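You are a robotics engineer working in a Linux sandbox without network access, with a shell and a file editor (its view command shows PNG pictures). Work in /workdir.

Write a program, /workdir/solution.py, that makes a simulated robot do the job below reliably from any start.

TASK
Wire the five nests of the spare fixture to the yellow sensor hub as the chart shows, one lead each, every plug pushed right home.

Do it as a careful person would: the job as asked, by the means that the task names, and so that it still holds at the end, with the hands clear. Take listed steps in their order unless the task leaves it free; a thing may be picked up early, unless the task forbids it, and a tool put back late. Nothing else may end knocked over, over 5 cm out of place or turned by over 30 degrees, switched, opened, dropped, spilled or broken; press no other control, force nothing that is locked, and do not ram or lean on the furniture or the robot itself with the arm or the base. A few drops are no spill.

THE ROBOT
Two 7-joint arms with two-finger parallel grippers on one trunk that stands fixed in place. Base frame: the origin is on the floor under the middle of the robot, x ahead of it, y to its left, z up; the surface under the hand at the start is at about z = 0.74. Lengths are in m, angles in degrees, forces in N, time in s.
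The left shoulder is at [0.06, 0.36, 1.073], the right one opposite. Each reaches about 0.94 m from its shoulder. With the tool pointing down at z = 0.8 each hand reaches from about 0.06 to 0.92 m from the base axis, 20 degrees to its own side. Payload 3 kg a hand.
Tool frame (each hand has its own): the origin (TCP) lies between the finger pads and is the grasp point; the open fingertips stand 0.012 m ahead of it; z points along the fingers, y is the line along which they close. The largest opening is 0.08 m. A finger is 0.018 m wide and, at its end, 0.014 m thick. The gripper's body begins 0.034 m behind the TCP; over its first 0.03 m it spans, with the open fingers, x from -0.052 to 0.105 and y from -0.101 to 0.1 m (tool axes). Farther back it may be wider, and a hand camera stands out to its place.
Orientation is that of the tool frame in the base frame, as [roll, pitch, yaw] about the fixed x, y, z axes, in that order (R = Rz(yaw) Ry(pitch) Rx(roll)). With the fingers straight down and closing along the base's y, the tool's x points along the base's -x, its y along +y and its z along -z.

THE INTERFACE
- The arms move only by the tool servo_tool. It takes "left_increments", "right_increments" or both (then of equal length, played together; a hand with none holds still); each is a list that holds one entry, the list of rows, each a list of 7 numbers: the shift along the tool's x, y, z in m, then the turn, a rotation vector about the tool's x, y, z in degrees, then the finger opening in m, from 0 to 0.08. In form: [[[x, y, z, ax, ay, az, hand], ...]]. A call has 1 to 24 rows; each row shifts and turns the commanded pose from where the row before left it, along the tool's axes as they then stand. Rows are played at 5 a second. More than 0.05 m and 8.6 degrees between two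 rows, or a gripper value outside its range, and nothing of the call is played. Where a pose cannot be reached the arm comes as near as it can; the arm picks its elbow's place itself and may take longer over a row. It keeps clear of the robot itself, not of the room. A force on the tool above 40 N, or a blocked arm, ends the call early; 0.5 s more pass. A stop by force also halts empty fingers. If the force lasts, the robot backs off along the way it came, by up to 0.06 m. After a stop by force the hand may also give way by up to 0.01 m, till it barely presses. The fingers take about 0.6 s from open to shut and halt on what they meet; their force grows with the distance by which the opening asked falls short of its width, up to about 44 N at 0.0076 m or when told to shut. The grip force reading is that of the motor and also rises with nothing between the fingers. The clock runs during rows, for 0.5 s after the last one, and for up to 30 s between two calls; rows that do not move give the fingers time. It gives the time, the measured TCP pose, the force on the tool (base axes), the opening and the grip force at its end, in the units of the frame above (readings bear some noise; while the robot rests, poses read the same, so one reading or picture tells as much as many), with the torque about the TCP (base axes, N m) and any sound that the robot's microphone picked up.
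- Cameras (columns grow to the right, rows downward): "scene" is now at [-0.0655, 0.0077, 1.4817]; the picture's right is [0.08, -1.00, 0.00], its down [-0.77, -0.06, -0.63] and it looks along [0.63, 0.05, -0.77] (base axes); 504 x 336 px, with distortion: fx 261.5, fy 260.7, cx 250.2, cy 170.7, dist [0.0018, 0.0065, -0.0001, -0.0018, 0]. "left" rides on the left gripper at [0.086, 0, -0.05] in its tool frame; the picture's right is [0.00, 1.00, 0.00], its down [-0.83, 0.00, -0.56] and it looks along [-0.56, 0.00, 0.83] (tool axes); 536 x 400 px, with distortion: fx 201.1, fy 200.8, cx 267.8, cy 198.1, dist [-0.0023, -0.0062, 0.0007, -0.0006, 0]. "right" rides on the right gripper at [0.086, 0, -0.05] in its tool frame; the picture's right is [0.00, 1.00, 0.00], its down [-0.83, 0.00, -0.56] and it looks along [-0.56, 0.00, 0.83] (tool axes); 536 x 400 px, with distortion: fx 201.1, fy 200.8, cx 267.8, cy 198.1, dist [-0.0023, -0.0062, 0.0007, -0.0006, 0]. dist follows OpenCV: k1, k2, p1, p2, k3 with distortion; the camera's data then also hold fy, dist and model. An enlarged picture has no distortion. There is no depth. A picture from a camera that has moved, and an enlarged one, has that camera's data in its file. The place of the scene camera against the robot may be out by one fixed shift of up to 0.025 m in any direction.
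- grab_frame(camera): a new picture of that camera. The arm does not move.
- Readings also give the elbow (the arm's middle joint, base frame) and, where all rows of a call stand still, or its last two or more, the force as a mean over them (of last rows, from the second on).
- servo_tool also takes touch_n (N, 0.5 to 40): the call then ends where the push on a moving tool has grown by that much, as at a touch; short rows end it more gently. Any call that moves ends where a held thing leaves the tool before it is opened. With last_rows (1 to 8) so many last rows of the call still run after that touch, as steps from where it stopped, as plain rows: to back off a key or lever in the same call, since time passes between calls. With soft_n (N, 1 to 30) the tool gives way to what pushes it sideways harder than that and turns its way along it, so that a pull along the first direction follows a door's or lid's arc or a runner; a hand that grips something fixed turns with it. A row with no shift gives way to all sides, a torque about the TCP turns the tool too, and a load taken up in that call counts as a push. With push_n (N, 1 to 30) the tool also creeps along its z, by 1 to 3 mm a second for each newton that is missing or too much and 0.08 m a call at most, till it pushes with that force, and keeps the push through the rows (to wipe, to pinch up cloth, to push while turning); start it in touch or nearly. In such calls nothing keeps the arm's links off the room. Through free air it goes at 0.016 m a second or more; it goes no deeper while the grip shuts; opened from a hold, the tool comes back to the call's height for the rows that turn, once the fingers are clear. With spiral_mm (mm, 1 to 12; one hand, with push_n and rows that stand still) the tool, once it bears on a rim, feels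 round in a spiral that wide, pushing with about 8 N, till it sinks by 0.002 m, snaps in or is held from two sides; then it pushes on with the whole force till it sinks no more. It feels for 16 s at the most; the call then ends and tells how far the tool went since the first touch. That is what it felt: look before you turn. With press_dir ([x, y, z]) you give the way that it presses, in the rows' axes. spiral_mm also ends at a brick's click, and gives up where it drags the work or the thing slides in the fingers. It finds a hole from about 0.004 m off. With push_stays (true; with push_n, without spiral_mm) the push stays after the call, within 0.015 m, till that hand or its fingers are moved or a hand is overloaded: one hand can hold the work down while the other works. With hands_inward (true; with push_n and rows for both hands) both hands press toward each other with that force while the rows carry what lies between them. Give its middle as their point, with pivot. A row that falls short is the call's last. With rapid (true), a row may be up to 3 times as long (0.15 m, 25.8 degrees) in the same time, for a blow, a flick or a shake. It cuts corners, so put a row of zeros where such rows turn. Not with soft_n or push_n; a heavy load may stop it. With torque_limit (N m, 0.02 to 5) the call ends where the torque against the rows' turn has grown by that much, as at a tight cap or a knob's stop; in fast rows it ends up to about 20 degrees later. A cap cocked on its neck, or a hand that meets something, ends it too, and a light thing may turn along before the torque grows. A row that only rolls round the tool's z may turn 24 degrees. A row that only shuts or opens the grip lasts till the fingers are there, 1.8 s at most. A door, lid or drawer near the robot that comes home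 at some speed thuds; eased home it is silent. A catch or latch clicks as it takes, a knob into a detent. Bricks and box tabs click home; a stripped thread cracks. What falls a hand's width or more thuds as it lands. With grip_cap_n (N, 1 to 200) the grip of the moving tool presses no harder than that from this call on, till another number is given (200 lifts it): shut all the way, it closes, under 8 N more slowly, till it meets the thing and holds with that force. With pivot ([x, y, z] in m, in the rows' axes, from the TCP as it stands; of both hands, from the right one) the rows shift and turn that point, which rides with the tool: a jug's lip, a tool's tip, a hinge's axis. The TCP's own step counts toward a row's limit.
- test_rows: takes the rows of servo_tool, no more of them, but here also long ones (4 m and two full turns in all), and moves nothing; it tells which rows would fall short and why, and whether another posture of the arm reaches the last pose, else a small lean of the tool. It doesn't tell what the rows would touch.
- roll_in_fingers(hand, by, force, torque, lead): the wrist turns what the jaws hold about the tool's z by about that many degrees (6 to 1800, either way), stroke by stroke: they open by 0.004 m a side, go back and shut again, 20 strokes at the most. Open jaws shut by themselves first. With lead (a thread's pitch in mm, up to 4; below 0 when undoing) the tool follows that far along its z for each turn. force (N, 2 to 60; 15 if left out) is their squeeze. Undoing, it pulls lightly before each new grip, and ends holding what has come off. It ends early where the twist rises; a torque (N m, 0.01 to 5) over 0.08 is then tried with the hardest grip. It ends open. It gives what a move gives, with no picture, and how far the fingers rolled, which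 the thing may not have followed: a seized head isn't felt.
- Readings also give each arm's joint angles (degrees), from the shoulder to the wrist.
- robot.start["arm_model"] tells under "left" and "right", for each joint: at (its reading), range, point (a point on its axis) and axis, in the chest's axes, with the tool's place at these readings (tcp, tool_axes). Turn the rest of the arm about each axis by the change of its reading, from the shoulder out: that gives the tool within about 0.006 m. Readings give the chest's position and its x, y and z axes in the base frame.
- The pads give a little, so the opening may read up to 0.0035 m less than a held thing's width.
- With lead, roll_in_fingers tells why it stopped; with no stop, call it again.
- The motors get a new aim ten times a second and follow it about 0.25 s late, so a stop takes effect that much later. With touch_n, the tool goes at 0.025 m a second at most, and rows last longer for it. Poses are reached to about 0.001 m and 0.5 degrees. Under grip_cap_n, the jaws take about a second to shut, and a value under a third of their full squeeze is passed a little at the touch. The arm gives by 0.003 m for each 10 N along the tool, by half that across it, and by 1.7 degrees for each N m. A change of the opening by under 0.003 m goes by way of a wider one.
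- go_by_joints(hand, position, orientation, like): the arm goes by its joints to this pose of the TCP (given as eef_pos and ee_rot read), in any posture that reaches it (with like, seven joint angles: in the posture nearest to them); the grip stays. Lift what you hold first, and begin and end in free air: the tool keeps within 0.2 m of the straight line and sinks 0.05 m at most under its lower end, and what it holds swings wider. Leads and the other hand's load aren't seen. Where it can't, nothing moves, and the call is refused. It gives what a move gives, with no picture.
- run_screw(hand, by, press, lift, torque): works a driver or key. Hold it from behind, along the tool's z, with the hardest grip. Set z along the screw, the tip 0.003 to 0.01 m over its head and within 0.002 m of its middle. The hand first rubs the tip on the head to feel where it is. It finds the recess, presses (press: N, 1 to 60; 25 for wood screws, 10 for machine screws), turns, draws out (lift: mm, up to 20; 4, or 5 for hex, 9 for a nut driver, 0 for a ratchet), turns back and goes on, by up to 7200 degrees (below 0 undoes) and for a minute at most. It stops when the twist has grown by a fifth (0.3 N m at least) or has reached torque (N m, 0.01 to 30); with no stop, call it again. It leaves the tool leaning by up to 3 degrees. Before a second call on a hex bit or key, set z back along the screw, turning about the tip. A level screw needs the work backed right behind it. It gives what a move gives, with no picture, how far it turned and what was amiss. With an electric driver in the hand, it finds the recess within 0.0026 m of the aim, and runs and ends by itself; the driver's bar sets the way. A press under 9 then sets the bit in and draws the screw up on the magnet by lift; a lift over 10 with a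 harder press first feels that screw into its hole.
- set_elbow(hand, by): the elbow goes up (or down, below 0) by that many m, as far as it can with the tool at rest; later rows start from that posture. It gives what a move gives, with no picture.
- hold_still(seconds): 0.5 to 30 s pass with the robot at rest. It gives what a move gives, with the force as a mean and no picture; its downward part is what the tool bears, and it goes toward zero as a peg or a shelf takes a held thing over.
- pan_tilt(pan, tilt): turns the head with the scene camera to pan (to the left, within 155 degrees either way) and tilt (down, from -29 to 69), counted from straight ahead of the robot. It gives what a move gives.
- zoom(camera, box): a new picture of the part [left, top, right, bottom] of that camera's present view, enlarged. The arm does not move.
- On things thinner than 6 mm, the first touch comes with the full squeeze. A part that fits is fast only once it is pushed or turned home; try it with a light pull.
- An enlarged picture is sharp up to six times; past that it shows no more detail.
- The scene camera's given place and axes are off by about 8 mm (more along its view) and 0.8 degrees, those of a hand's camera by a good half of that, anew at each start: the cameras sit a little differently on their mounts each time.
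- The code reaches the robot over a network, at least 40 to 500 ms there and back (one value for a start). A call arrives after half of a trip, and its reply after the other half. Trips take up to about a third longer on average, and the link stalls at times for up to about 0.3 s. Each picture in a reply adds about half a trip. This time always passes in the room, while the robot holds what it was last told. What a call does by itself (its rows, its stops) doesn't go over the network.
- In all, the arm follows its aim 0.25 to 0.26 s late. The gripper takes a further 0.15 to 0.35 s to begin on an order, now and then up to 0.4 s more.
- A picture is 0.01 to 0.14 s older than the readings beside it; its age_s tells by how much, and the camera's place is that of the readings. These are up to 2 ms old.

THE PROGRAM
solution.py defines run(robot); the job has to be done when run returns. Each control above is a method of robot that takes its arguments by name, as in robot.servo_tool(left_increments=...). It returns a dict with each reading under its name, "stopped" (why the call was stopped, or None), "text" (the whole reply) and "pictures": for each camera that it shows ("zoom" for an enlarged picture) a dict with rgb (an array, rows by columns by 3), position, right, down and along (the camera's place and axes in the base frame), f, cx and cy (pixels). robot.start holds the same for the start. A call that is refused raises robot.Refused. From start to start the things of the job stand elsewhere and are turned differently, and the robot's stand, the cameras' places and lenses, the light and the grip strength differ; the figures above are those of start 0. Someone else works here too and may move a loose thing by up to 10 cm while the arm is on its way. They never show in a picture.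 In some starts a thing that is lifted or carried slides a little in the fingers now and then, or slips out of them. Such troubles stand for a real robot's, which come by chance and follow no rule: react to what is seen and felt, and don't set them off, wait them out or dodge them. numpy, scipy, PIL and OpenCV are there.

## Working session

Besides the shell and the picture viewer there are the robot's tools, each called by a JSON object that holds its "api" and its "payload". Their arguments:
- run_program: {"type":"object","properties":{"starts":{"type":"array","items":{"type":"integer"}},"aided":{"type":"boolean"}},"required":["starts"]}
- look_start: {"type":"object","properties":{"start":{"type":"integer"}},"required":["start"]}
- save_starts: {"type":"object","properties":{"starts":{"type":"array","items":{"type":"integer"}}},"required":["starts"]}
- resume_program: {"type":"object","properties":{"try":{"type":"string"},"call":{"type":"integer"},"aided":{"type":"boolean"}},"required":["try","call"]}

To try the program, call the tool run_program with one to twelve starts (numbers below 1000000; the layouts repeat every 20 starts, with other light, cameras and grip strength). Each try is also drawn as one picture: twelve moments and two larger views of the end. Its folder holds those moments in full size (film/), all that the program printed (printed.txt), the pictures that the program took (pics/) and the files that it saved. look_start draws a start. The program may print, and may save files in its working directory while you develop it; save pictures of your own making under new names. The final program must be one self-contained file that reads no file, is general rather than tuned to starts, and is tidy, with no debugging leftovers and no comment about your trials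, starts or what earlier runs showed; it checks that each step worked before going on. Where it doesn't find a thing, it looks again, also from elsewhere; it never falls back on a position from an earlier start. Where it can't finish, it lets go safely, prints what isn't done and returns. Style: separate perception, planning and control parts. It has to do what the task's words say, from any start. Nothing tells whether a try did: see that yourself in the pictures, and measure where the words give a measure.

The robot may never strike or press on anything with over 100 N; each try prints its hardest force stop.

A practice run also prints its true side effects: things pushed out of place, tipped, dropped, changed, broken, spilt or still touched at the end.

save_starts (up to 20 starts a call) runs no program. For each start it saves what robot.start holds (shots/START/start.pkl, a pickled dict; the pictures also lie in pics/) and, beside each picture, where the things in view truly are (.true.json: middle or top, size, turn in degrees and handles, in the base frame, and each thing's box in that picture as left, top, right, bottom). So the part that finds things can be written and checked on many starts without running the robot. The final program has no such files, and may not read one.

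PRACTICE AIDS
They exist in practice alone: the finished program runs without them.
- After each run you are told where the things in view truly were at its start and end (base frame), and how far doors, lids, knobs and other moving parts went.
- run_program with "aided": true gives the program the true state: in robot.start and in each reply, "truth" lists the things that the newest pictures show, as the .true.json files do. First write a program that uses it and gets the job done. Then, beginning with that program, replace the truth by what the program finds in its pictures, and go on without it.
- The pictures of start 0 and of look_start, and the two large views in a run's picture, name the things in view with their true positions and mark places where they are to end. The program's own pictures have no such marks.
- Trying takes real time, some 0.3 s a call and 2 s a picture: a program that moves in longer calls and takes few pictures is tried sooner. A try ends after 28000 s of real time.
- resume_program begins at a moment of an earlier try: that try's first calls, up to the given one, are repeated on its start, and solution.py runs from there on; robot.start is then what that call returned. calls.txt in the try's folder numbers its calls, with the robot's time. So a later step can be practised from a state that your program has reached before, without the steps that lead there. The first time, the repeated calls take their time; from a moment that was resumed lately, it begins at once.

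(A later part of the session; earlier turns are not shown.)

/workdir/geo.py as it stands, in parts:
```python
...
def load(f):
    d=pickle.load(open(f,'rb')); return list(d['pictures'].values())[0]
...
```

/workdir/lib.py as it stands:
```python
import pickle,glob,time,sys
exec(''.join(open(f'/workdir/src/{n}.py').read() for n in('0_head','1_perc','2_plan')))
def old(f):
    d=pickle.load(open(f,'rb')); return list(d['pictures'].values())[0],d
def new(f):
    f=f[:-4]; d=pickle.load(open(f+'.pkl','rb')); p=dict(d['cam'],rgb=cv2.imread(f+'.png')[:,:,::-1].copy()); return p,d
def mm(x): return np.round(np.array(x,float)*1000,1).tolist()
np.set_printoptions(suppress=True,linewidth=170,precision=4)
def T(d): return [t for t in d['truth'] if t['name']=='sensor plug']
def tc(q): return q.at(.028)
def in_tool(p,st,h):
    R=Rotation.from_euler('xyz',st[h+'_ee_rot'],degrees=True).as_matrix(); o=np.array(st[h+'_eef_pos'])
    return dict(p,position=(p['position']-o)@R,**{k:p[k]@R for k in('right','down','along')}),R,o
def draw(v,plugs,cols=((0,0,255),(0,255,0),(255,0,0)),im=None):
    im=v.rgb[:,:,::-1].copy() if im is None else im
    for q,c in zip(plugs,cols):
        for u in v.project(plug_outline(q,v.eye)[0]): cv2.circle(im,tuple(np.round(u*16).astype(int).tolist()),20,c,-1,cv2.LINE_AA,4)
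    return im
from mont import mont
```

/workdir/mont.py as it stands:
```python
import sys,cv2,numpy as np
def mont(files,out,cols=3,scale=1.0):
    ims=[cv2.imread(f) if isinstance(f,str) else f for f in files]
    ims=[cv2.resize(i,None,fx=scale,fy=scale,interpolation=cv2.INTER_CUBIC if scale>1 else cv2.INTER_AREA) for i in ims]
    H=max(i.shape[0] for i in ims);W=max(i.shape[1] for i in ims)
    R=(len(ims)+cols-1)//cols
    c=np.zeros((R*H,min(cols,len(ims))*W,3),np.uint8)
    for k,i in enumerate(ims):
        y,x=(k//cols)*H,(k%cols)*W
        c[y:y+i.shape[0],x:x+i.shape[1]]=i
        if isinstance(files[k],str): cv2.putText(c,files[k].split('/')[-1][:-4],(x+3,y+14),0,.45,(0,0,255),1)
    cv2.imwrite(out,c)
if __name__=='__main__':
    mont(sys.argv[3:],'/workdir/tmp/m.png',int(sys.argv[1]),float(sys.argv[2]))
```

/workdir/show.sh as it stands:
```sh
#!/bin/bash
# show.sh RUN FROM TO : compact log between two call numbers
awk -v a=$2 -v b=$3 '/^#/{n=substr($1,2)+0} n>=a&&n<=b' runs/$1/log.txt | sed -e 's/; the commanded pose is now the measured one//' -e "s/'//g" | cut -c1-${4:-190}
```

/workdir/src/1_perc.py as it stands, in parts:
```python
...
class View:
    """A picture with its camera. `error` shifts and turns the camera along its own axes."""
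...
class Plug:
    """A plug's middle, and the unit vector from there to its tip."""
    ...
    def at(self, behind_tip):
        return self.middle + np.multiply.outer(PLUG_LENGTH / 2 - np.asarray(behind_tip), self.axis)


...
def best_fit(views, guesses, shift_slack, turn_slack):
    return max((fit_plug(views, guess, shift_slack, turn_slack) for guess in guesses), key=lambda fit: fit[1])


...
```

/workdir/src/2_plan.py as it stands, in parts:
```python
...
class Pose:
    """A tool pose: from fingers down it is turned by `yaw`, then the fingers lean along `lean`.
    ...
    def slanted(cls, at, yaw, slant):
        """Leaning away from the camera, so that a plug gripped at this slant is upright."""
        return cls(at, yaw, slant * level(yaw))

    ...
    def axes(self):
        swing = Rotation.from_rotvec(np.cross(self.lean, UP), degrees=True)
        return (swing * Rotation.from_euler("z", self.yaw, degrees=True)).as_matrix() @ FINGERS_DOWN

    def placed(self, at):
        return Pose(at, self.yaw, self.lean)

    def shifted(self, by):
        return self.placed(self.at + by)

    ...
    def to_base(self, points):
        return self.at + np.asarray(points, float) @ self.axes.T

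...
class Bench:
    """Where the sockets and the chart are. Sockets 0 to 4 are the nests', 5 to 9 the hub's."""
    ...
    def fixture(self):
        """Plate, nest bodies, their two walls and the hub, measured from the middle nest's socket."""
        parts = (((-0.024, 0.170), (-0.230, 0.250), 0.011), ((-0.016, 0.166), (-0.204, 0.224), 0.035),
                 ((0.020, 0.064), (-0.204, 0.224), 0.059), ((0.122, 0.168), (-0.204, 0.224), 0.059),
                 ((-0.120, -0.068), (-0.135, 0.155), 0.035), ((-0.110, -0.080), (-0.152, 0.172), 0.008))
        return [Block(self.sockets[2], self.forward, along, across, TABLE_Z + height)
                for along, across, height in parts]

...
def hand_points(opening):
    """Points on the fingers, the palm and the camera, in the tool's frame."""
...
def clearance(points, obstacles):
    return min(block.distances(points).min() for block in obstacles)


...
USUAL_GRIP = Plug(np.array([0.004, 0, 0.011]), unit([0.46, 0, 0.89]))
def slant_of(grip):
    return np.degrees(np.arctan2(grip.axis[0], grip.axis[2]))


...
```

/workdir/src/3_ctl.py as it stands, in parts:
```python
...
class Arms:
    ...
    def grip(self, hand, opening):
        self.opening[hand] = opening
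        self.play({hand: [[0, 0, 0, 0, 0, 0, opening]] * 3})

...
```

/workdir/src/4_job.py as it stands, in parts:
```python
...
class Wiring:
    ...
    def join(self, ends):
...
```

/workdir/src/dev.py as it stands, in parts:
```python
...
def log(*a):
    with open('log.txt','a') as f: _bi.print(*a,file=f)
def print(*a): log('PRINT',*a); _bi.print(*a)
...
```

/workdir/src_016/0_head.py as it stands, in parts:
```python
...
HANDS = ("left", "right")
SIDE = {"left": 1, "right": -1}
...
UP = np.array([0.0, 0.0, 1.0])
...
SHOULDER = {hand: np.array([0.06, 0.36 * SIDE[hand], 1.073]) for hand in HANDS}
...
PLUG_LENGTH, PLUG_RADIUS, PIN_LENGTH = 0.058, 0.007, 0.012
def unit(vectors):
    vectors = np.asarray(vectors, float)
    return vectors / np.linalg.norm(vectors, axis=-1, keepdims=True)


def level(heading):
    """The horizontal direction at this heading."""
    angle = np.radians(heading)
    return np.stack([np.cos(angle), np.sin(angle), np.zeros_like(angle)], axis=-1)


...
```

```bash
cd /workdir; for s in 21 22 23 24 28 32 33 35 38 39; do echo == $s; grep -B1 "TEXT.*\(out of reach\|joint\|limit\|short\)" runs/020_start$s/log.txt | grep -v '^--' | paste - - | sed -e 's/, approached as far as the arm can//' -e 's/ F\[[^]]*\]//g' -e 's/ g[0-9.]*//g' | cut -c1-260 | head -8; done; tail -32 runs/020_start32/log.txt | cut -c1-170
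```

```text
== 21
#498 t1068.1 plug_in/push_home/press {'push_n': 20, 'spiral_mm': 4} R8 [481,-84,806] J[35,22,-7,135,-91,10,118]	   TEXT right hand out of reach: row 2, 3 (row 2: joint 7 at its end (1 is at the shoulder); short by 0.0 m and 0.0 degrees)
#502 t1073.5 plug_in/push_home/press {'push_n': 18} R8 [481,-84,806] J[38,22,-9,135,-91,9,119]	   TEXT right hand out of reach: row 1 (row 1: joint 7 at its end (1 is at the shoulder); short by 0.0 m and 0.0 degrees)
== 22
#250 t521.0 carry  L5 [514,294,964] J[40,-11,-33,151,-16,28,20] R5 [618,102,984] J[31,64,14,29,1,105,-140]	   TEXT right hand out of reach: row 4 (row 4: the arm is stretched; short by 0.015 m and 2.0 degrees)
#259 t533.7 plug_in/push_home {'touch_n': 4} R5 [617,102,826] J[30,79,16,25,0,98,-143]	   TEXT right hand out of reach: row 3 (row 3: the arm is stretched; short by 0.006 m and 0.0 degrees)
#260 t540.5 plug_in/push_home/press {'push_n': 20, 'spiral_mm': 4} R8 [616,103,803] J[30,79,16,28,0,95,-143]	   TEXT right hand out of reach: row 8 (row 8: the arm is stretched; short by 0.0 m and 0.0 degrees)
#267 t552.0 plug_in/withdraw {'touch_n': 6} R8 [618,101,794] J[30,80,15,27,0,94,-144]	   TEXT right hand out of reach: row 3 (row 3: the arm is stretched; short by 0.008 m and 0.0 degrees)
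== 23
== 24
== 28
#774 t1564.7 pick/take_plug  R8 [637,-237,989] J[128,-98,-69,108,-91,112,-208]	   TEXT right hand out of reach: row 3 (row 3: joint 2, 7 at its end (1 is at the shoulder); short by 0.01 m and 0.0 degrees)
== 32
#245 t500.8 plug_in/withdraw {'touch_n': 6} R8 [639,54,816] J[35,81,-19,22,33,103,-151]	   TEXT right hand out of reach: row 5 (row 5: the arm is stretched; short by 0.004 m and 0.0 degrees)
== 33
#121 t268.3 plug_in/withdraw {'touch_n': 6} L8 [630,-90,807] J[40,77,-18,31,30,95,-151]	   TEXT left hand out of reach: row 5 (row 5: the arm is stretched; short by 0.009 m and 0.0 degrees)
== 35
#145 t279.8 plug_in/withdraw {'touch_n': 4} R9 [391,-237,837] J[-77,22,82,161,-103,23,101]	   TEXT right hand out of reach: row 4 (row 4: the arm would meet the robot's body; short by 0.004 m and 3.0 degrees)
#147 t288.2 plug_in/withdraw/rise {'touch_n': 4} R19 [360,-237,928] J[55,-37,-45,173,-68,32,72]	   TEXT right hand out of reach: row 5 (row 5: the arm would meet the robot's body; short by 0.004 m and 0.0 degrees)
#148 t290.2 plug_in/withdraw/park  R23 [360,-237,928] J[55,-37,-45,173,-68,32,72]	   TEXT right hand out of reach: row 4 (row 4: the arm would meet the robot's body; short by 0.005 m and 2.0 degrees)
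== 38
== 39
#216 t459.5 carry  L5 [512,289,993] J[43,-16,-35,149,-19,34,23] R5 [620,101,1008] J[31,61,11,29,3,106,-140]	   TEXT right hand out of reach: row 3 (row 3: the arm is stretched; short by 0.009 m and 2.0 degrees)
#220 t464.0 plug_in  R8 [618,104,932] J[32,70,12,24,3,105,-141]	   TEXT right hand out of reach: row 5 (row 5: the arm is stretched; short by 0.026 m and 2.0 degrees)
#223 t469.0 plug_in/push_home  R17 [619,103,866] J[30,75,16,27,0,100,-141]	   TEXT right hand out of reach: row 11 (row 11: the arm is stretched; short by 0.01 m and 0.0 degrees)
#225 t473.3 plug_in/push_home {'touch_n': 4} R19 [618,103,840] J[30,76,17,28,0,98,-142]	   TEXT right hand out of reach: row 11 (row 11: the arm is stretched; short by 0.005 m and 0.0 degrees)
#226 t486.0 plug_in/push_home/press {'push_n': 20, 'spiral_mm': 4} R8 [618,102,818] J[29,76,17,31,0,94,-142]	   TEXT right hand out of reach: row 7, 8 (row 7: the arm is stretched; short by 0.0 m and 0.0 degrees)
#228 t488.8 plug_in  R9 [617,104,851] J[30,76,17,26,0,99,-142]	   TEXT right hand out of reach: row 4 (row 4: the arm is stretched; short by 0.018 m and 0.0 degrees)
#231 t491.5 plug_in  R2 [617,102,864] J[29,74,18,29,0,99,-141]	   TEXT right hand out of reach: row 2 (row 2: the arm is stretched; short by 0.013 m and 0.0 degrees)
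#237 t508.5 plug_in/push_home/press {'push_n': 20, 'spiral_mm': 6} R8 [619,103,807] J[30,80,16,26,0,96,-143]	   TEXT right hand out of reach: row 7, 8 (row 7: the arm is stretched; short by 0.0 m and 0.0 degrees)
   TEXT stopped in row 6 (left hand): touch
#637 t1336.5 plug_in/push_home/press {'push_n': 18} L8 [533,-30,804] F[-6,6,19] g14.2 J[78,41,-37,125,-11,0,64]
#639 t1339.7 plug_in/withdraw/grip  L3 [532,-30,804] F[-1,0,2] g27.9 J[79,40,-37,125,-11,0,64]
#640 t1342.5 plug_in/withdraw {'touch_n': 6} L8 [504,-30,821] F[0,0,1] g28.2 J[85,37,-41,130,-10,0,65]
#641 t1345.4 plug_in/withdraw {'touch_n': 4} L9 [484,-30,857] F[2,0,0] g28.2 J[53,23,-11,121,7,35,37]
#642 t1351.0 plug_in/withdraw/rise {'touch_n': 4} L19 [484,-32,950] F[0,-1,-1] g28.2 J[54,13,-12,119,3,46,40]
#643 t1356.6 plug_in/withdraw/rise {'touch_n': 4} L19 [484,-30,1042] F[0,1,0] g28.2 J[54,6,-11,114,1,59,41]
#644 t1362.7 plug_in/withdraw/park  L23 [452,500,1093] F[0,1,0] g80.0 J[38,-38,-49,138,-30,71,-83]
#645 t1367.1 inspect  L19 [453,60,980] F[-1,-1,0] g80.0 J[49,-5,-11,142,-7,33,23]
 HOME 0647 True [617, 146] [0.79]
 HOME 0648 True [617, 53] [0.79]
 HOME 0649 True [617, -39] [0.79]
 HOME 0650 True [617, -132] [0.79]
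 HOME 0651 True [617, -225] [0.79]
 HOME 0652 True [532, 78] [0.79]
 HOME 0653 False [532, 24] [0.794]
 HOME 0654 True [532, -29] [0.79]
 HOME 0655 True [532, -83] [0.79]
 HOME 0656 True [532, -137] [0.79]
#657 t1372.7 inspect/park/rise  L3 [454,60,1030] F[0,1,-1] g80.0 J[48,-10,-10,139,-7,41,23]
#658 t1377.1 inspect/park  L19 [452,500,1100] F[0,0,1] g80.0 J[40,-41,-50,137,-31,74,-82]
#659 t1381.4 inspect  R18 [454,-130,989] F[0,0,0] g79.8 J[-33,-28,65,147,37,41,-16]
 HOME 0661 False [532, 24] [0.794]
#662 t1384.0 inspect/park/rise  R2 [453,-129,1029] F[0,0,0] g79.8 J[-29,-32,59,144,36,48,-16]
#663 t1388.2 inspect/park  R18 [449,-498,1100] F[0,0,0] g79.8 J[-32,-25,11,139,5,65,-113]
#664 t1392.1 inspect  L16 [498,141,988] F[0,1,-1] g80.0 J[62,-8,-37,142,0,35,-29]
 HOME 0666 True [532, 24] [0.794]
#667 t1394.7 inspect/park/rise  L2 [498,142,1029] F[-1,0,0] g80.0 J[60,-13,-34,140,-4,42,-26]
#668 t1398.6 inspect/park  L16 [449,500,1099] F[0,1,1] g80.0 J[41,-42,-51,137,-33,74,-81]
PRINT All five leads are wired.
#669 t1399.7 park  L2 [449,500,1099] F[0,0,0] g80.0 J[41,-42,-51,137,-33,74,-81] R2 [450,-501,1100] F[0,0,0] g79.8 J[-32,-25,11,139,5,65,-114]
END 1399.7
```

```bash
cd /workdir; grep -n "push_home\|heard\|went since\|stopped" runs/020_start32/log.txt | grep -n "53[2-4],2[3-6]," | head; n=$(grep -n "push_home.*\[53[1-5],2[2-7]," runs/020_start32/log.txt | head -1 | cut -d: -f1); sed -n "$((n-4)),$((n+20))p" runs/020_start32/log.txt | sed -e "s/'//g" | cut -c1-170; python3 - <<'E'
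from lib import *
last=None
for f in sorted(glob.glob('runs/020_start32/p/*pkl')):
    d=pickle.load(open(f,'rb'))
    z=[t['centre'][2] for t in (d['truth'] or []) if t['name']=='sensor plug' and np.linalg.norm(np.array(t['centre'][:2])-[.533,.024])<.005]
    if z and z!=last: print(f.split('/')[-1],z); last=z
E
```

```text
49:267:#369 t770.7 plug_in/push_home  L8 [532,24,829] F[0,1,0] g13.8 J[68,29,-32,132,-18,2,60]
#361 t760.8 plug_in/withdraw/park  R22 [449,-499,1093] F[0,0,0] g79.9 J[37,-39,-49,139,-31,71,-83]
#363 t763.5 plug_in  L4 [532,24,944] F[0,0,1] g13.8 J[73,12,-37,133,-22,19,57]
#366 t766.6 plug_in  L5 [531,22,875] F[0,0,0] g13.8 J[70,22,-34,133,-20,9,59]
 HELD 0368 left [4.2, 0.6, 11.6] slant 24.7 tilt 0 true [3.9, -0.4, 11.5] tilt 2
#369 t770.7 plug_in/push_home  L8 [532,24,829] F[0,1,0] g13.8 J[68,29,-32,132,-18,2,60]
#371 t773.5 plug_in/push_home {touch_n: 4} L5 [532,22,816] F[0,1,0] g13.8 J[68,31,-31,131,-18,2,61]
#372 t785.6 plug_in/push_home/press {push_n: 20, spiral_mm: 4} L8 [529,25,805] F[1,-1,-1] g13.8 J[67,33,-31,132,-17,-1,61]
   TEXT the left tool went since the first touch: [-0.0031, 0.0014, -0.0028]
   TEXT stopped in row 8 (left hand): it sank and bears again, or is held from two sides; the commanded pose is now the measured one
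#374 t788.9 plug_in/push_home {touch_n: 3.5} L11 [529,25,806] F[-1,0,0] g13.8 J[67,33,-31,132,-17,-1,61]
   TEXT stopped in row 8 (left hand): touch
#376 t792.4 plug_in/push_home/press {push_n: 18} L8 [529,25,805] F[-1,4,19] g13.8 J[67,33,-31,132,-17,-1,61]
#378 t795.6 plug_in/withdraw/grip  L3 [529,25,805] F[0,-1,0] g27.9 J[67,33,-31,132,-17,-2,61]
#379 t798.4 plug_in/withdraw {touch_n: 6} L8 [500,27,824] F[0,0,-1] g27.9 J[74,29,-36,137,-17,0,62]
#380 t801.3 plug_in/withdraw {touch_n: 4} L9 [481,26,859] F[0,0,0] g27.9 J[46,18,-7,129,3,32,36]
#381 t806.9 plug_in/withdraw/rise {touch_n: 4} L19 [481,25,950] F[0,0,-2] g27.9 J[46,7,-7,128,1,44,38]
#382 t812.5 plug_in/withdraw/rise {touch_n: 4} L19 [481,24,1042] F[-1,0,0] g27.9 J[45,0,-7,122,0,57,39]
#383 t818.4 plug_in/withdraw/park  L23 [452,499,1094] F[0,0,0] g79.7 J[34,-36,-46,138,-27,70,-86]
#385 t820.7 pick/park  L2 [450,501,1100] F[-1,0,1] g79.7 J[33,-36,-46,138,-27,71,-87] R2 [450,-500,1099] F[1,-1,1] g79.9 J[38,-39,-49,137,-30,73,-84]
 LYING 0387 1 of 4 [[798, 139] h-141 err[-8.7, -125.6, -0.0]]
 LYING 0387 0 of 0 []
#388 t825.6 pick/table_views  L10 [642,389,1100] F[1,0,0] g79.7 J[44,7,-42,108,-18,67,-81]
#391 t829.6 pick/table_views/park  L10 [450,502,1100] F[0,-1,0] g79.7 J[34,-37,-46,137,-27,71,-86]
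#392 t832.1 pick/table_views  R9 [642,-418,1101] F[0,0,0] g79.9 J[50,8,-52,109,-17,66,-84]
#395 t836.2 pick/table_views/park  R9 [450,-501,1099] F[1,1,0] g79.9 J[38,-40,-49,137,-30,73,-83]
0365_plug_in-in_fingers_left.pkl [0.932]
0368_plug_in-in_fingers_left.pkl [0.863]
0386_pick-table_views_scene.pkl [0.794]
```

```bash
cd /workdir; ./show.sh 020_start35 141 158 200; for s in runs/020_*; do echo $s snaps $(grep -c "heard: snap" $s/log.txt) pops $(grep -c "heard.*pop" $s/log.txt) thud $(grep -c "heard.*thud" $s/log.txt) $(grep "went since" $s/log.txt | sed 's/.*, \(.*\)\]/\1/' | tr '\n' ' ' | cut -c1-130); done
```

```text
#141 t271.9 plug_in/push_home/press {push_n: 18} R8 [426,-238,805] F[-3,-2,17] g13.6 J[-72,50,73,158,-125,48,104]
#143 t275.0 plug_in/withdraw/grip  R3 [426,-238,805] F[0,0,0] g27.8 J[-73,50,73,158,-125,48,104]
#144 t277.7 plug_in/withdraw {touch_n: 6} R8 [398,-237,826] F[-1,0,1] g27.8 J[-80,47,80,164,-122,48,104]
#145 t279.8 plug_in/withdraw {touch_n: 4} R9 [391,-237,837] F[-1,-1,0] g27.8 J[-77,22,82,161,-103,23,101]
   TEXT right hand out of reach, approached as far as the arm can: row 4 (row 4: the arm would meet the robots body; short by 0.004 m and 3.0 degrees)
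#146 t286.6 plug_in/withdraw/rise {touch_n: 4} R19 [362,-236,923] F[0,1,0] g27.8 J[52,-33,-42,173,-67,27,71]
#147 t288.2 plug_in/withdraw/rise {touch_n: 4} R19 [360,-237,928] F[0,0,0] g27.8 J[55,-37,-45,173,-68,32,72]
   TEXT right hand out of reach, approached as far as the arm can: row 5 (row 5: the arm would meet the robots body; short by 0.004 m and 0.0 degrees)
#148 t290.2 plug_in/withdraw/park  R23 [360,-237,928] F[0,0,0] g79.9 J[55,-37,-45,173,-68,32,72]
   TEXT right hand out of reach, approached as far as the arm can: row 4 (row 4: the arm would meet the robots body; short by 0.005 m and 2.0 degrees)
#149 t295.1 plug_in/withdraw/park go_by_joints{hand: right} R0 [450,-500,1100] F[0,1,0] g79.9 J[-6,-25,-11,139,-5,65,-105]
#152 t298.3 pick/park  L2 [450,500,1100] F[0,0,0] g80.0 J[-17,-24,-2,139,0,64,-108] R2 [450,-500,1100] F[0,0,0] g79.9 J[-6,-25,-11,139,-5,65,-105]
 LYING 0154 4 of 6 [[572, 319] h-2 err[9.0, -3.1, -0.1], [613, 271] h-10 err[7.0, -3.6, -0.1], [548, 248] h-10 err[8.1, -2.1, -0.1], [509, 286] h-2 err[8.8, -1.6, -0.1]]
 LYING 0154 7 of 2 [[579, -508] h26 err[-2.2, 2.5, -0.1], [544, -568] h26 err[-2.3, 4.1, -0.1], [595, -353] h-62 err[12.9, 156.7, -0.0], [459, -248] h158 err[25.7, -10.5, -43.0], [493, -254] h11 err[6
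#155 t305.6 pick/take_plug  R15 [512,-505,1061] F[1,0,0] g79.9 J[3,-12,-20,133,-5,58,-162]
#156 t310.9 pick/take_plug  R15 [574,-511,1022] F[0,-1,1] g79.9 J[82,-53,-83,120,-54,77,-185]
#157 t313.1 pick/take_plug  R8 [575,-511,852] F[-1,0,0] g79.9 J[91,-60,-104,124,-70,62,-179]
 LYING 0159 1 of 1 [[581, -513] h29 err[-0.4, -1.7, -0.1]]
runs/020_start21 snaps 10 pops 0 thud 0 -0.0061 -0.008 -0.011 -0.011 -0.0118 -0.0115 -0.0056 -0.0078 -0.0119 -0.0064
runs/020_start22 snaps 10 pops 0 thud 0 -0.0081 -0.0056 -0.0048 -0.0079 -0.0113 -0.0055 -0.007 -0.0081 -0.0117 -0.0081
runs/020_start23 snaps 10 pops 0 thud 0 -0.0114 -0.0071 -0.0066 -0.008 -0.0102 -0.008 -0.0063 -0.0075 -0.0114 -0.0078
runs/020_start24 snaps 10 pops 0 thud 0 -0.0059 -0.0065 -0.008 -0.0062 -0.0119 -0.0079 -0.006 -0.0081 -0.0119 -0.0059
runs/020_start28 snaps 11 pops 1 thud 0 -0.0116 -0.0063 -0.012 -0.006 -0.0118 -0.0112 -0.0116 -0.006 -0.0117 -0.0049 -0.0119 -0.006
runs/020_start31 snaps 0 pops 0 thud 1
runs/020_start32 snaps 9 pops 0 thud 0 -0.0062 -0.0079 -0.0103 -0.008 -0.0059 -0.0028 -0.0091 -0.0119 -0.0114 -0.0086
runs/020_start33 snaps 10 pops 0 thud 0 -0.0114 -0.0081 -0.0063 -0.0117 -0.0085 -0.011 -0.0067 -0.0063 -0.0119 -0.0115
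runs/020_start35 snaps 10 pops 0 thud 0 -0.006 -0.0063 -0.003 -0.0061 -0.0056 -0.0065 -0.006 -0.0061 -0.0082 -0.0059
runs/020_start37 snaps 0 pops 0 thud 0
runs/020_start38 snaps 10 pops 0 thud 0 -0.0056 -0.0062 -0.0068 -0.0054 -0.0089 -0.0057 -0.0079 -0.0062 -0.0064 -0.0064
runs/020_start39 snaps 10 pops 0 thud 0 -0.0079 -0.0059 -0.0052 -0.0108 -0.0067 -0.0115 -0.0072 -0.0109 -0.0119 -0.0061
```

```bash
cd /workdir; cat > t12.py <<'E'
from lib import *
def stretch(hand,at,z):
    v=at-0.207*z-SHOULDER[hand]; a=v@z
    return np.hypot(a,np.sqrt(v@v-a*a)-0.088)
out=[]
for f in sorted(glob.glob('runs/020_start*/p/*in_fingers*pkl')):
    st=pickle.load(open(f,'rb'))['state']
    for h in HANDS:
        J=st[h+'_joint angles']
        if J[3]<60:
            R=Rotation.from_euler('xyz',st[h+'_ee_rot'],degrees=True).as_matrix()
            out.append((int(J[3]),int(J[4]),round(1000*stretch(h,np.array(st[h+'_eef_pos']),R[:,2]))))
print(sorted(set(out))[::3])
for hand,(x,y) in(('left',(.618,-.14)),('left',(.668,-.09)),('left',(.668,-.14)),('right',(.668,.103)),('right',(.618,.103)),('left',(.618,-.09)),('right',(.618,.053)),('left',(.668,.01)),('right',(.668,-.083))):
    S=np.array([[x,y+.093*(2-i),.774] for i in range(5)]+[[x-.085,y+.01+.054*(2-i),.774] for i in range(5)])
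    B=Bench(S,np.array([[x+.25,y+.2,.74],[x+.25,y-.2,.74]]))
    line=[]
    for turn in(0,15,25,35,45):
        P=Pose.slanted(S[2],-SIDE[hand]*(180-turn),27); P=P.placed(P.to_base(-USUAL_GRIP.at(0)))
        seat=P.shifted(-.012*UP); clear=seat.shifted(-.03*seat.axes[:,2]-.015*level(seat.yaw))
        line.append(f"t{turn}: "+'/'.join(str(round(1000*stretch(hand,q.at,q.axes[:,2]))) for q in(seat,P.shifted(.13*UP),clear)))
    print(hand,x,y,' '.join(line))
fine=np.array([(x,s*(h+y),z) for h in(14,) for x in(-9,-4,0,4,9) for s in(-1,1) for y,z in((0,12),(7,12),(14,12),(14.3,8),(14.6,4),(15,0),(17,-5),(20,-12))])/1000
for grip in(USUAL_GRIP,Plug(np.array([-.002,0,.016]),unit([.33,0,.94])),Plug(np.array([.007,0,.008]),unit([.5,0,.86]))):
  for turn in(0,15,25,35,45):
    P=Pose.slanted(S[2],(180-turn),min(slant_of(grip),30)); P=P.placed(P.to_base(-grip.at(0))); seat=P.shifted(-.012*UP)
    path=[seat.shifted(k*(-.03*seat.axes[:,2]-.015*level(seat.yaw))) for k in np.linspace(0,1,11)]
    print(turn,'shut',mm(clearance(seat.to_base(hand_points(.014)),B.fixture())),'open',mm(clearance(seat.to_base(fine),B.fixture())),'way out',mm(min(clearance(q.to_base(fine),B.fixture()) for q in path)),end=' | ')
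  print()
E
python3 t12.py
```

```text
[(18, 0, 718), (20, -1, 718), (21, 0, 719), (23, -6, 719), (23, 1, 719), (24, -1, 720), (25, -8, 719), (25, 0, 719), (26, -1, 719), (27, -3, 720), (27, 0, 719), (28, -6, 719), (29, -1, 719), (30, -5, 719), (30, 2, 719), (32, -6, 718), (32, 0, 718), (34, -8, 718), (34, 3, 718), (36, -1, 717), (37, 1, 716), (45, 33, 708), (51, -42, 699), (52, -43, 698), (52, -36, 698), (52, -21, 700), (52, 33, 699), (53, -30, 698), (53, -1, 700), (53, 29, 698), (53, 37, 697), (54, -30, 697), (54, -20, 698), (54, -15, 699), (54, -10, 698), (54, 0, 699), (54, 14, 698), (55, -11, 697), (55, -6, 697), (55, 10, 698), (56, -7, 696)]
left 0.618 -0.14 t0: 743/746/764 t15: 724/725/740 t25: 709/710/722 t35: 693/693/701 t45: 677/676/680
left 0.668 -0.09 t0: 755/759/778 t15: 738/740/757 t25: 724/725/739 t35: 709/709/719 t45: 693/692/699
left 0.668 -0.14 t0: 783/786/805 t15: 765/766/782 t25: 750/751/764 t35: 735/734/744 t45: 719/717/723
right 0.668 0.103 t0: 762/766/785 t15: 745/747/763 t25: 731/732/745 t35: 715/715/726 t45: 699/698/705
right 0.618 0.103 t0: 721/724/743 t15: 703/705/720 t25: 688/689/702 t35: 673/673/682 t45: 657/656/661
left 0.618 -0.09 t0: 714/717/736 t15: 696/698/713 t25: 681/682/695 t35: 666/666/676 t45: 650/649/655
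right 0.618 0.053 t0: 694/697/717 t15: 676/679/695 t25: 663/664/677 t35: 647/648/658 t45: 632/631/638
left 0.668 0.01 t0: 707/711/731 t15: 692/695/712 t25: 679/681/696 t35: 665/666/678 t45: 649/649/658
right 0.668 -0.083 t0: 678/682/703 t15: 665/668/687 t25: 653/656/672 t35: 640/641/655 t45: 625/625/636
0 shut 10.1 open 8.2 way out 2.1 | 15 shut 5.1 open 3.3 way out -0.5 | 25 shut 2.1 open -0.5 way out -3.2 | 35 shut -0.4 open -2.7 way out -4.0 | 45 shut -0.5 open -4.1 way out -5.9 | 
0 shut 4.3 open 4.3 way out 0.8 | 15 shut 3.3 open -0.3 way out -2.2 | 25 shut 0.5 open -3.8 way out -4.7 | 35 shut -1.6 open -5.6 way out -5.6 | 45 shut -3.1 open -7.9 way out -7.9 | 
0 shut 8.4 open 8.4 way out 3.1 | 15 shut 8.3 open 4.1 way out 0.5 | 25 shut 5.6 open 2.3 way out -2.1 | 35 shut 2.8 open -1.3 way out -3.1 | 45 shut -3.3 open -2.8 way out -4.7 | 
```

```bash
cd /workdir; cat > t13.py <<'E'
from lib import *
for s in (21,22,23,24,28,32,33,35,38,39):
    S,foot,err=pickle.load(open(f'runs/020_start{s}/bench.pkl','rb')); out=[]
    lines=[l.split() for l in open(f'runs/020_start{s}/log.txt') if l.startswith(' HOME')]
    for l in lines:
        f=glob.glob(f'runs/020_start{s}/p/{l[1]}*png')[0]; p,d=new(f); h=f[:-4].split('_')[-1]; v=View(p,err[h])
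        xy=np.array([int(l[3].strip('[,')),int(l[4].strip(']'))])/1000; mouth=S[np.linalg.norm(S[:,:2]-xy,axis=1).argmin()]
        g=[Plug(mouth + (PLUG_LENGTH / 2 - depth) * UP, -UP) for depth in (PIN_LENGTH, 0.007, 0.002)]
        plug,share=best_fit([v],g,(0.001, 0.001, 0.004), (2, 2, 2))
        out.append(f"{1000*(mouth[2]-plug.at(0)[2]):.1f}({share:.1f}){'' if l[-1]=='[0.79]' else l[-1]}")
    print(s,' '.join(out))
E
python3 t13.py; grep -n "PRINT\|heard: pop" runs/020_start28/log.txt runs/020_start22/log.txt | cut -c1-150
```

```text
21 11.9(0.8) 12.2(0.8) 12.1(0.8) 12.7(0.7) 12.1(0.8) 11.0(0.8) 11.2(0.8) 12.9(0.7) 13.3(0.8) 12.7(0.8)
22 11.6(0.7) 12.6(0.9) 12.7(0.8) 12.6(0.7) 12.4(0.7) 13.4(0.8) 11.4(0.8) 12.5(0.9) 11.7(0.8) 11.8(0.8)
23 11.1(0.8) 12.0(0.8) 12.1(0.8) 11.9(0.7) 11.9(0.7) 12.4(0.8) 13.0(0.8) 13.1(0.8) 13.3(0.8) 12.6(0.8)
24 12.9(0.9) 11.6(0.8) 12.0(0.8) 12.0(0.7) 12.1(0.6) 12.8(0.8) 13.0(0.9) 12.3(0.8) 12.9(0.8) 12.3(0.8)
28 12.4(0.8) 12.0(0.8) 12.2(0.8) 12.6(0.7) 12.2(0.8) 13.7(0.9) 13.4(0.8) 8.3(0.9)[0.794] 12.0(0.7) 12.5(0.7) 7.8(0.8)[0.794] 8.2(0.8)[0.794] 8.2(0.8)[0.794] 12.4(0.8) 12.9(0.8) 12.1(0.8) 12.2(0.6) 12.1(0.8) 13.4(0.9) 13.4(0.8) 10.9(0.6) 11.9(0.7) 12.3(0.8)
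32 10.4(0.7) 11.4(0.7) 11.5(0.8) 11.8(0.7) 11.2(0.8) 12.4(0.9) 7.3(0.9)[0.794] 12.3(0.8) 12.7(0.6) 12.7(0.8) 5.0(0.7)[0.794] 8.7(0.8)[0.794]
33 11.7(0.8) 11.5(0.8) 12.1(0.8) 11.9(0.8) 10.1(0.5) 12.8(0.9) 13.2(0.8) 12.2(0.8) 12.7(0.8) 11.9(0.8)
35 11.9(0.7) 11.5(0.9) 11.8(0.8) 12.3(0.7) 11.6(0.6) 13.3(0.9) 12.9(0.8) 9.7(0.8) 12.6(0.8) 12.0(0.8)
38 12.0(0.7) 11.3(0.8) 11.9(0.8) 12.0(0.7) 12.1(0.9) 12.2(0.9) 12.5(0.8) 11.7(0.8) 12.8(0.7) 12.5(0.8)
39 11.8(0.7) 12.4(0.8) 11.8(0.8) 12.2(0.8) 12.5(0.8) 12.4(0.9) 12.2(0.8) 13.1(0.9) 12.7(0.8) 12.5(0.8)
runs/020_start28/log.txt:475:   TEXT heard: pop
runs/020_start28/log.txt:484:PRINT nest 5 to hub C: the lead is caught fast
runs/020_start28/log.txt:506:PRINT nest 5 to hub C: the hand touched something above the table
runs/020_start28/log.txt:535:PRINT nest 5 to hub C: the lead is caught fast
runs/020_start28/log.txt:567:PRINT nest 5 to hub C: the lead is caught fast
runs/020_start28/log.txt:598:PRINT nest 5 to hub C: the hanging plug is not to be seen from close by
runs/020_start28/log.txt:620:PRINT nest 5 to hub C: the hanging plug is not to be seen from close by
runs/020_start28/log.txt:634:PRINT nest 5 to hub C: the caught plug does not lie well in the fingers
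runs/020_start28/log.txt:699:PRINT All five leads are wired.
runs/020_start22/log.txt:67:PRINT nest 3 to hub E: the caught plug does not lie well in the fingers
runs/020_start22/log.txt:309:PRINT nest 1 to hub D: the hand touched something above the table
runs/020_start22/log.txt:323:PRINT nest 1 to hub D: the hand touched something above the table
runs/020_start22/log.txt:469:PRINT nest 5 to hub C: the cable has no room round it
runs/020_start22/log.txt:486:PRINT nest 5 to hub C: the cable has no room round it
runs/020_start22/log.txt:503:PRINT nest 5 to hub C: the cable has no room round it
runs/020_start22/log.txt:520:PRINT nest 5 to hub C: the cable has no room round it
runs/020_start22/log.txt:623:PRINT All five leads are wired.
```

```bash
cd /workdir; n=$(grep -n "push_home.*\[4[78][0-9],\(1[6-9]\|2[0-4]\)," runs/020_start28/log.txt | head -1 | cut -d: -f1); sed -n "$((n-2)),$((n+12))p" runs/020_start28/log.txt | sed -e "s/'//g" | cut -c1-150; echo ...; sed -n 452,536p runs/020_start28/log.txt | grep -v HOME | sed -e "s/'//g" -e 's/ J\[[^]]*\]//g' | cut -c1-130
```

```text
#583 t1177.6 plug_in  L5 [486,19,875] F[0,-1,0] g13.8 J[46,15,-9,135,-55,15,89]
 HELD 0585 left [6.3, 0.8, 10.2] slant 25.9 tilt 1 true [6.4, -0.3, 10.4] tilt 4
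#586 t1181.5 plug_in/push_home  L8 [485,20,830] F[0,0,1] g13.8 J[49,22,-14,133,-65,11,100]
#588 t1184.1 plug_in/push_home {touch_n: 4} L5 [484,20,818] F[-1,-1,1] g13.8 J[51,24,-16,131,-69,9,104]
#589 t1187.8 plug_in/push_home/press {push_n: 20, spiral_mm: 4} L8 [484,21,806] F[-1,0,2] g13.8 J[53,26,-18,130,-75,7,111]
   TEXT the left tool went since the first touch: [-0.0004, 0.0003, -0.0049]
   TEXT stopped in row 8 (left hand): it sank and bears again, or is held from two sides; the commanded pose is now the measured one
#591 t1191.3 plug_in/push_home {touch_n: 3.5} L11 [484,21,806] F[-1,1,-1] g13.8 J[53,26,-18,130,-75,7,111]
   TEXT stopped in row 9 (left hand): touch
#593 t1194.8 plug_in/push_home/press {push_n: 18} L8 [484,20,806] F[-2,4,17] g13.8 J[53,27,-19,130,-75,7,111]
#595 t1198.3 plug_in/withdraw/grip  L3 [484,20,806] F[-1,0,1] g27.8 J[53,26,-18,130,-75,7,111]
#596 t1200.9 plug_in/withdraw {touch_n: 6} L8 [457,20,825] F[0,-1,0] g27.8 J[55,21,-18,135,-74,9,112]
#597 t1203.7 plug_in/withdraw {touch_n: 4} L9 [437,21,861] F[-1,1,1] g27.8 J[24,14,16,135,-7,30,47]
#598 t1209.3 plug_in/withdraw/rise {touch_n: 4} L19 [437,20,952] F[0,0,0] g27.8 J[23,3,18,134,-1,43,42]
#599 t1214.7 plug_in/withdraw/rise {touch_n: 4} L19 [438,21,1043] F[0,0,0] g27.8 J[23,-5,18,128,2,56,40]
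...
#613 t1227.8 inspect/park/rise  L2 [406,110,1029] F[0,0,0] g79.9
#614 t1232.0 inspect/park  L18 [452,498,1100] F[1,1,1] g79.9
#615 t1236.4 inspect  R19 [404,-79,989] F[0,0,-1] g79.6
#618 t1238.6 inspect/park/rise  R2 [404,-78,1029] F[1,1,0] g79.6
#619 t1242.8 inspect/park  R18 [450,-500,1100] F[0,0,0] g79.6
#620 t1246.2 inspect  L14 [453,193,989] F[0,-1,0] g79.9
#623 t1248.5 inspect/park/rise  L2 [453,193,1030] F[1,1,0] g79.9
#624 t1252.0 inspect/park  L14 [450,500,1101] F[0,0,0] g79.9
#625 t1255.6 inspect  R15 [449,-160,991] F[0,0,0] g79.6
#628 t1257.8 inspect/park/rise  R2 [450,-161,1030] F[0,0,0] g79.6
#629 t1261.4 inspect/park  R15 [451,-500,1099] F[0,0,0] g79.6
#631 t1263.5 unplug/park  L2 [450,501,1100] F[0,0,0] g79.9
#632 t1269.4 unplug  R23 [604,-174,1038] F[0,0,0] g36.4
#633 t1272.0 unplug  R10 [605,-174,900] F[0,0,0] g36.4
#635 t1277.0 unplug {touch_n: 8} R13 [605,-175,837] F[0,0,0] g36.4
#636 t1279.9 unplug {touch_n: 8} R9 [570,-183,813] F[0,1,-1] g36.4
#637 t1281.2 unplug {touch_n: 8} R3 [569,-174,803] F[0,0,0] g36.4
#638 t1283.0 unplug/grip  R3 [569,-175,803] F[0,-1,1] g13.8
#639 t1285.7 unplug  R11 [569,-175,832] F[0,0,0] g13.8
   TEXT heard: pop
#640 t1292.0 unplug/rise {touch_n: 5} R13 [569,-175,959] F[0,0,-1] g13.8
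 HELD 0641 right [3.8, 1.3, 12.1] slant 27.0 tilt 1 true [4.7, 0.4, 12.1] tilt 1
#643 t1294.3 hold_up/park  L2 [451,500,1100] F[1,0,0] g79.9
#644 t1299.4 hold_up/lift {touch_n: 5} R11 [570,-174,1059] F[-1,0,0] g13.8
#645 t1305.4 hold_up/lift {touch_n: 5} R23 [570,-173,1169] F[0,2,-5] g13.7
   TEXT stopped in row 12 (right hand): touch
#647 t1310.8 hold_up/lift  R19 [570,-174,979] F[0,0,-1] g13.7
#648 t1312.4 hold_up/lift/grip  R3 [570,-174,979] F[1,0,-1] g30.0
PRINT nest 5 to hub C: the lead is caught fast
#650 t1314.7 pick/park/rise  R3 [569,-174,1032] F[0,1,-1] g30.0
#651 t1320.7 pick/park  L23 [451,500,1100] F[0,0,0] g79.9 R23 [451,-501,1100] F[1,-1,0] g79.9
 LYING 0653 4 of 0 [[611, 213] h-162 err[42.8, 16.7, -43.0], [588, 218] h82 err[20.6, 23.7, -43.1], [548, 142] h-1 err[-18.9, 39.5
 LYING 0653 0 of 0 []
#654 t1324.3 pick/table_views  L7 [594,416,1100] F[0,2,1] g79.9
#657 t1327.4 pick/table_views/park  L7 [448,497,1100] F[0,0,0] g79.9
#658 t1329.6 pick/table_views  R8 [593,-393,1100] F[0,0,0] g79.9
#661 t1333.0 pick/table_views/park  R8 [451,-499,1100] F[0,0,0] g79.9
 LYING 0660 0 of 0 []
 LYING 0660 1 of 0 [[595, -167] h-115 err[21.3, 5.0, -45.0]]
#662 t1336.8 pick/lay_out_anew  R13 [503,-243,977] F[-1,-1,0] g79.9
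#665 t1341.6 pick/lay_out_anew  R15 [450,-214,977] F[0,0,0] g79.9
#668 t1346.7 pick/lay_out_anew  R15 [502,-214,976] F[0,-1,0] g79.9
#669 t1350.3 pick/lay_out_anew  R15 [554,-214,977] F[0,0,0] g79.9
#672 t1355.5 pick/lay_out_anew  R17 [501,-98,968] F[0,1,-1] g79.9
 CABLE 0674 7 [501.9, -184.0, 740.0] ([463.9, -216.0, 761.3], [560.9, -112.6, 784.2])
#675 t1359.8 pick/lay_out_anew  R12 [494,-174,1000] F[0,0,0] g22.1
#676 t1362.0 pick/lay_out_anew/close_on_table  R8 [492,-174,829] F[-1,1,-1] g22.1
#677 t1363.4 pick/lay_out_anew/close_on_table  R4 [493,-175,790] F[0,0,0] g22.1
#679 t1366.7 pick/lay_out_anew/close_on_table {touch_n: 3} R8 [493,-174,773] F[0,0,0] g22.1
   TEXT stopped in row 8 (right hand): touch
PRINT nest 5 to hub C: the hand touched something above the table
#683 t1372.8 pick/park/rise  R11 [492,-174,1031] F[0,1,0] g22.1
#684 t1377.1 pick/park  L15 [450,500,1100] F[0,0,1] g79.9 R15 [449,-499,1100] F[1,0,0] g79.8
 LYING 0686 4 of 0 [[611, 212] h-162 err[42.8, 16.6, -43.0], [588, 218] h82 err[20.6, 23.6, -43.1], [548, 142] h-2 err[-18.8, 39.4
 LYING 0686 0 of 0 []
#687 t1380.7 pick/table_views  L7 [595,415,1100] F[-2,0,1] g79.9
#690 t1383.9 pick/table_views/park  L7 [450,499,1100] F[-1,-1,0] g79.9
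#691 t1386.1 pick/table_views  R8 [594,-395,1101] F[0,0,1] g79.8
#694 t1389.4 pick/table_views/park  R8 [450,-500,1100] F[0,0,1] g79.8
 LYING 0693 0 of 0 []
 LYING 0693 1 of 0 [[586, -169] h-139 err[11.3, 3.1, -45.0]]
#695 t1393.6 pick/lay_out_anew  R14 [486,-216,976] F[0,0,0] g79.8
#698 t1398.4 pick/lay_out_anew  R15 [435,-186,977] F[0,1,0] g79.8
#701 t1403.2 pick/lay_out_anew  R15 [487,-186,976] F[0,0,0] g79.8
#702 t1406.7 pick/lay_out_anew  R15 [537,-186,975] F[0,0,0] g79.8
#705 t1412.1 pick/lay_out_anew  R18 [487,-69,968] F[0,0,0] g79.8
 CABLE 0707 5 [485.9, -156.0, 740.0] ([485.3, -214.9, 758.8], [544.7, -160.3, 767.6])
#708 t1417.8 pick/lay_out_anew  R19 [524,-210,1001] F[0,0,1] g21.9
#709 t1420.0 pick/lay_out_anew/close_on_table  R8 [525,-210,826] F[-1,0,0] g21.9
#710 t1421.4 pick/lay_out_anew/close_on_table  R4 [526,-210,787] F[0,0,0] g21.9
#712 t1424.7 pick/lay_out_anew/close_on_table {touch_n: 3} R8 [524,-210,770] F[1,0,0] g21.9
#713 t1426.7 pick/lay_out_anew/close_on_table {touch_n: 3} R7 [523,-209,762] F[1,0,0] g21.9
#715 t1428.7 pick/lay_out_anew/close_on_table  R2 [523,-209,762] F[0,1,0] g21.9
#716 t1430.3 pick/lay_out_anew/close_on_table/grip  R3 [524,-209,763] F[-1,0,0] g2.8
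#718 t1436.4 pick/lay_out_anew/lift {touch_n: 5} R11 [524,-210,863] F[1,-1,0] g2.8
#719 t1443.8 pick/lay_out_anew/lift {touch_n: 5} R21 [522,-208,1010] F[0,3,-3] g2.8
   TEXT stopped in row 14 (right hand): touch
#721 t1450.0 pick/lay_out_anew/lift  R23 [523,-210,784] F[1,0,0] g2.8
#722 t1451.6 pick/lay_out_anew/lift/grip  R3 [524,-210,784] F[0,0,0] g30.0
PRINT nest 5 to hub C: the lead is caught fast
#724 t1455.5 pick/park/rise  R11 [523,-212,1030] F[0,0,-1] g30.0
```

```bash
cd /workdir; sed -n '296,324p;455,470p;520,545p' runs/020_start22/log.txt | sed -e "s/'//g" -e 's/ J\[[^]]*\]//g' | grep -v "table_views\|park" | cut -c1-200; ls runs/020_start22/p/*png | grep "take_plug\|anew\|table_views" | sed 's/.*\///' | tr '\n' ' ' | sed 's/_pick-//g; s/.png//g'
```

```text
 LYING 0412 2 of 2 [[479, 184] h54 err[7.3, 3.5, -1.0], [601, 141] h-0 err[-15.6, 38.9, -43.1]]
 LYING 0412 1 of 2 [[805, -236] h17 err[11.9, -1.3, -1.1]]
#413 t888.6 pick/take_plug  R21 [813,-236,1026] F[-1,0,1] g79.6
#414 t890.9 pick/take_plug  R8 [814,-237,857] F[0,1,-1] g79.6
 LYING 0416 2 of 2 [[841, -183] h17 err[0.5, 0.8, -1.2], [793, -234] h16 err[0.0, 0.4, -1.2]]
#417 t894.8 pick/take_plug/close_on_table  R2 [802,-232,811] F[0,0,1] g34.2
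#418 t896.4 pick/take_plug/close_on_table  R4 [802,-231,773] F[0,0,0] g34.2
#420 t900.1 pick/take_plug/close_on_table {touch_n: 3} R7 [802,-231,756] F[-1,0,0] g34.2
   TEXT stopped in row 7 (right hand): touch
#422 t903.1 pick/take_plug/close_on_table {touch_n: 3} R8 [802,-231,756] F[-1,0,2] g34.2
   TEXT stopped in row 4 (right hand): touch
PRINT nest 1 to hub D: the hand touched something above the table
 LYING 0429 2 of 2 [[479, 184] h54 err[7.3, 3.6, -1.0], [601, 141] h-0 err[-15.7, 38.9, -43.1]]
 LYING 0429 1 of 2 [[804, -236] h16 err[11.7, -1.5, -1.1]]
#430 t922.3 pick/take_plug  R20 [815,-237,1026] F[-1,1,1] g79.7
#431 t924.7 pick/take_plug  R8 [814,-238,856] F[0,0,1] g79.7
 LYING 0433 2 of 2 [[793, -234] h16 err[-0.1, 0.6, -1.1], [841, -183] h18 err[0.0, 0.5, -1.2]]
#434 t928.6 pick/take_plug/close_on_table  R2 [801,-232,813] F[0,0,0] g34.1
#435 t930.1 pick/take_plug/close_on_table  R4 [802,-231,774] F[1,0,0] g34.1
#437 t934.1 pick/take_plug/close_on_table {touch_n: 3} R8 [802,-232,757] F[0,0,1] g34.1
   TEXT stopped in row 8 (right hand): touch
#439 t937.2 pick/take_plug/close_on_table {touch_n: 3} R8 [802,-232,757] F[1,-1,1] g33.8
   TEXT stopped in row 5 (right hand): touch
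PRINT nest 1 to hub D: the hand touched something above the table
 LYING 0621 8 of 0 [[676, 241] h86 err[58.5, 46.8, -43.1], [689, 248] h138 err[70.8, 53.5, -43.0], [703, 232] h99 err[85.0, 36.9, -43.0], [702, 211] h-103 err[84.5, 14.1, -43.0], [600, 141] h-1 err[-1
 LYING 0621 0 of 0 []
 LYING 0628 0 of 0 []
 LYING 0628 0 of 0 []
#630 t1384.7 pick/lay_out_anew  R7 [401,-416,977] F[1,0,0] g79.6
#633 t1390.2 pick/lay_out_anew  R15 [354,-386,976] F[0,-2,-1] g79.6
#636 t1395.8 pick/lay_out_anew  R15 [405,-386,975] F[0,0,0] g79.6
#637 t1399.6 pick/lay_out_anew  R15 [455,-386,976] F[0,0,-1] g79.6
#640 t1405.7 pick/lay_out_anew  R18 [404,-270,967] F[0,-1,0] g79.6
 CABLE 0642 0 [403.7, -356.0, 740.0] []
PRINT nest 5 to hub C: the cable has no room round it
PRINT nest 5 to hub C: the cable has no room round it
 LYING 0725 6 of 0 [[691, 242] h3 err[74.2, 46.6, -43.1], [600, 141] h-1 err[-16.7, 37.9, -43.0], [703, 211] h-103 err[84.9, 14.8, -43.0], [703, 232] h100 err[85.0, 37.1, -43.0], [670, 214] h-166 err[
 LYING 0725 1 of 0 [[503, -585] h141 err[95.1, -98.2, -115.0]]
#726 t1569.3 pick/take_plug  R16 [479,-546,1061] F[-2,1,0] g79.6
#727 t1573.3 pick/take_plug  R16 [509,-591,1022] F[0,0,0] g79.6
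#728 t1575.7 pick/take_plug  R8 [509,-592,851] F[0,0,0] g79.6
 LYING 0730 1 of 1 [[493, -566] h111 err[0.7, -0.2, -1.7]]
#731 t1580.1 pick/take_plug/close_on_table  R8 [496,-571,812] F[-1,0,0] g27.8
#732 t1581.7 pick/take_plug/close_on_table  R4 [496,-572,774] F[0,0,1] g27.8
#734 t1585.4 pick/take_plug/close_on_table {touch_n: 3} R8 [495,-573,757] F[0,0,1] g27.8
#735 t1587.3 pick/take_plug/close_on_table {touch_n: 3} R7 [495,-573,752] F[-1,0,-1] g27.8
   TEXT stopped in row 6 (right hand): touch
#738 t1591.2 pick/take_plug/close_on_table  R2 [494,-573,752] F[1,0,0] g27.8
#739 t1593.0 pick/take_plug/close_on_table/grip  R3 [494,-573,752] F[0,0,0] g13.9
#741 t1599.6 pick/lift {touch_n: 5} R11 [495,-573,853] F[1,0,1] g13.9
#742 t1610.1 pick/lift {touch_n: 5} R22 [495,-572,1066] F[0,1,-1] g13.9
#743 t1620.6 pick/lift {touch_n: 5} R22 [494,-573,1281] F[0,0,0] g13.9
#746 t1628.8 hold_up  R24 [531,-448,1333] F[0,0,-1] g13.9
#747 t1634.6 hold_up  R24 [570,-322,1386] F[0,0,-1] g13.9
#748 t1640.2 hold_up  R24 [607,-197,1439] F[0,-2,-1] g13.9
#749 t1643.6 catch  L13 [523,208,1063] F[0,-2,0] g79.9
#750 t1647.0 catch  L13 [596,-84,1026] F[-1,0,-1] g79.9
 HANG 0752 [610.2, -196.3, 994.8] err[1.3, -4.4, -1.1] ax[0.13, -0.06] exp[597.9, -206.8, 974.4] 
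0037table_views_scene 0038table_views_scene 0042take_plug_right 0181table_views_scene 0182table_views_scene 0186take_plug_left 0297table_views_scene 0298table_views_scene 0303take_plug_left 0411table_views_scene 0412table_views_scene 0416take_plug_right 0428table_views_scene 0429table_views_scene 0433take_plug_right 0445table_views_scene 0446table_views_scene 0449table_views_left 0453table_views_right 0458take_plug_left 0572table_views_scene 0573table_views_scene 0576table_views_left 0580table_views_right 0584lay_out_anew_right 0587lay_out_anew_right 0591lay_out_anew_right 0594lay_out_anew_right 0620table_views_scene 0621table_views_scene 0624table_views_left 0628table_views_right 0632lay_out_anew_right 0635lay_out_anew_right 0639lay_out_anew_right 0642lay_out_anew_right 0646table_views_scene 0647table_views_scene 0650table_views_left 0654table_views_right 0658lay_out_anew_right 0661lay_out_anew_right 0665lay_out_anew_right 0668lay_out_anew_right 0672table_views_scene 0673table_views_scene 0676table_views_left 0680table_views_right 0684lay_out_anew_right 0687lay_out_anew_right 0691lay_out_anew_right 0694lay_out_anew_right 0698table_views_scene 0699table_views_scene 0702table_views_left 0706table_views_right 0710lay_out_anew_right 0713lay_out_anew_right 0717lay_out_anew_right 0720lay_out_anew_right 0724table_views_scene 0725table_views_scene 0730take_plug_right 
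```

```bash
cd /workdir; P=runs/020_start22/p; python3 mont.py 3 0.9 $P/0412*png $P/0416*png $P/0621*png $P/0628*png $P/0642*png $P/0725*png; python3 - <<'E'
from lib import *
for n in('0412','0621','0628','0725'):
    p,d=new(glob.glob(f'runs/020_start22/p/{n}*png')[0]); print(n,[t['centre'] for t in T(d) if t['centre'][2]<.78])
E
```

```text
0412 [[0.565, 0.247, 0.751], [0.473, 0.182, 0.748], [0.842, -0.184, 0.748], [0.794, -0.235, 0.748]]
0621 []
0628 []
0725 []
```

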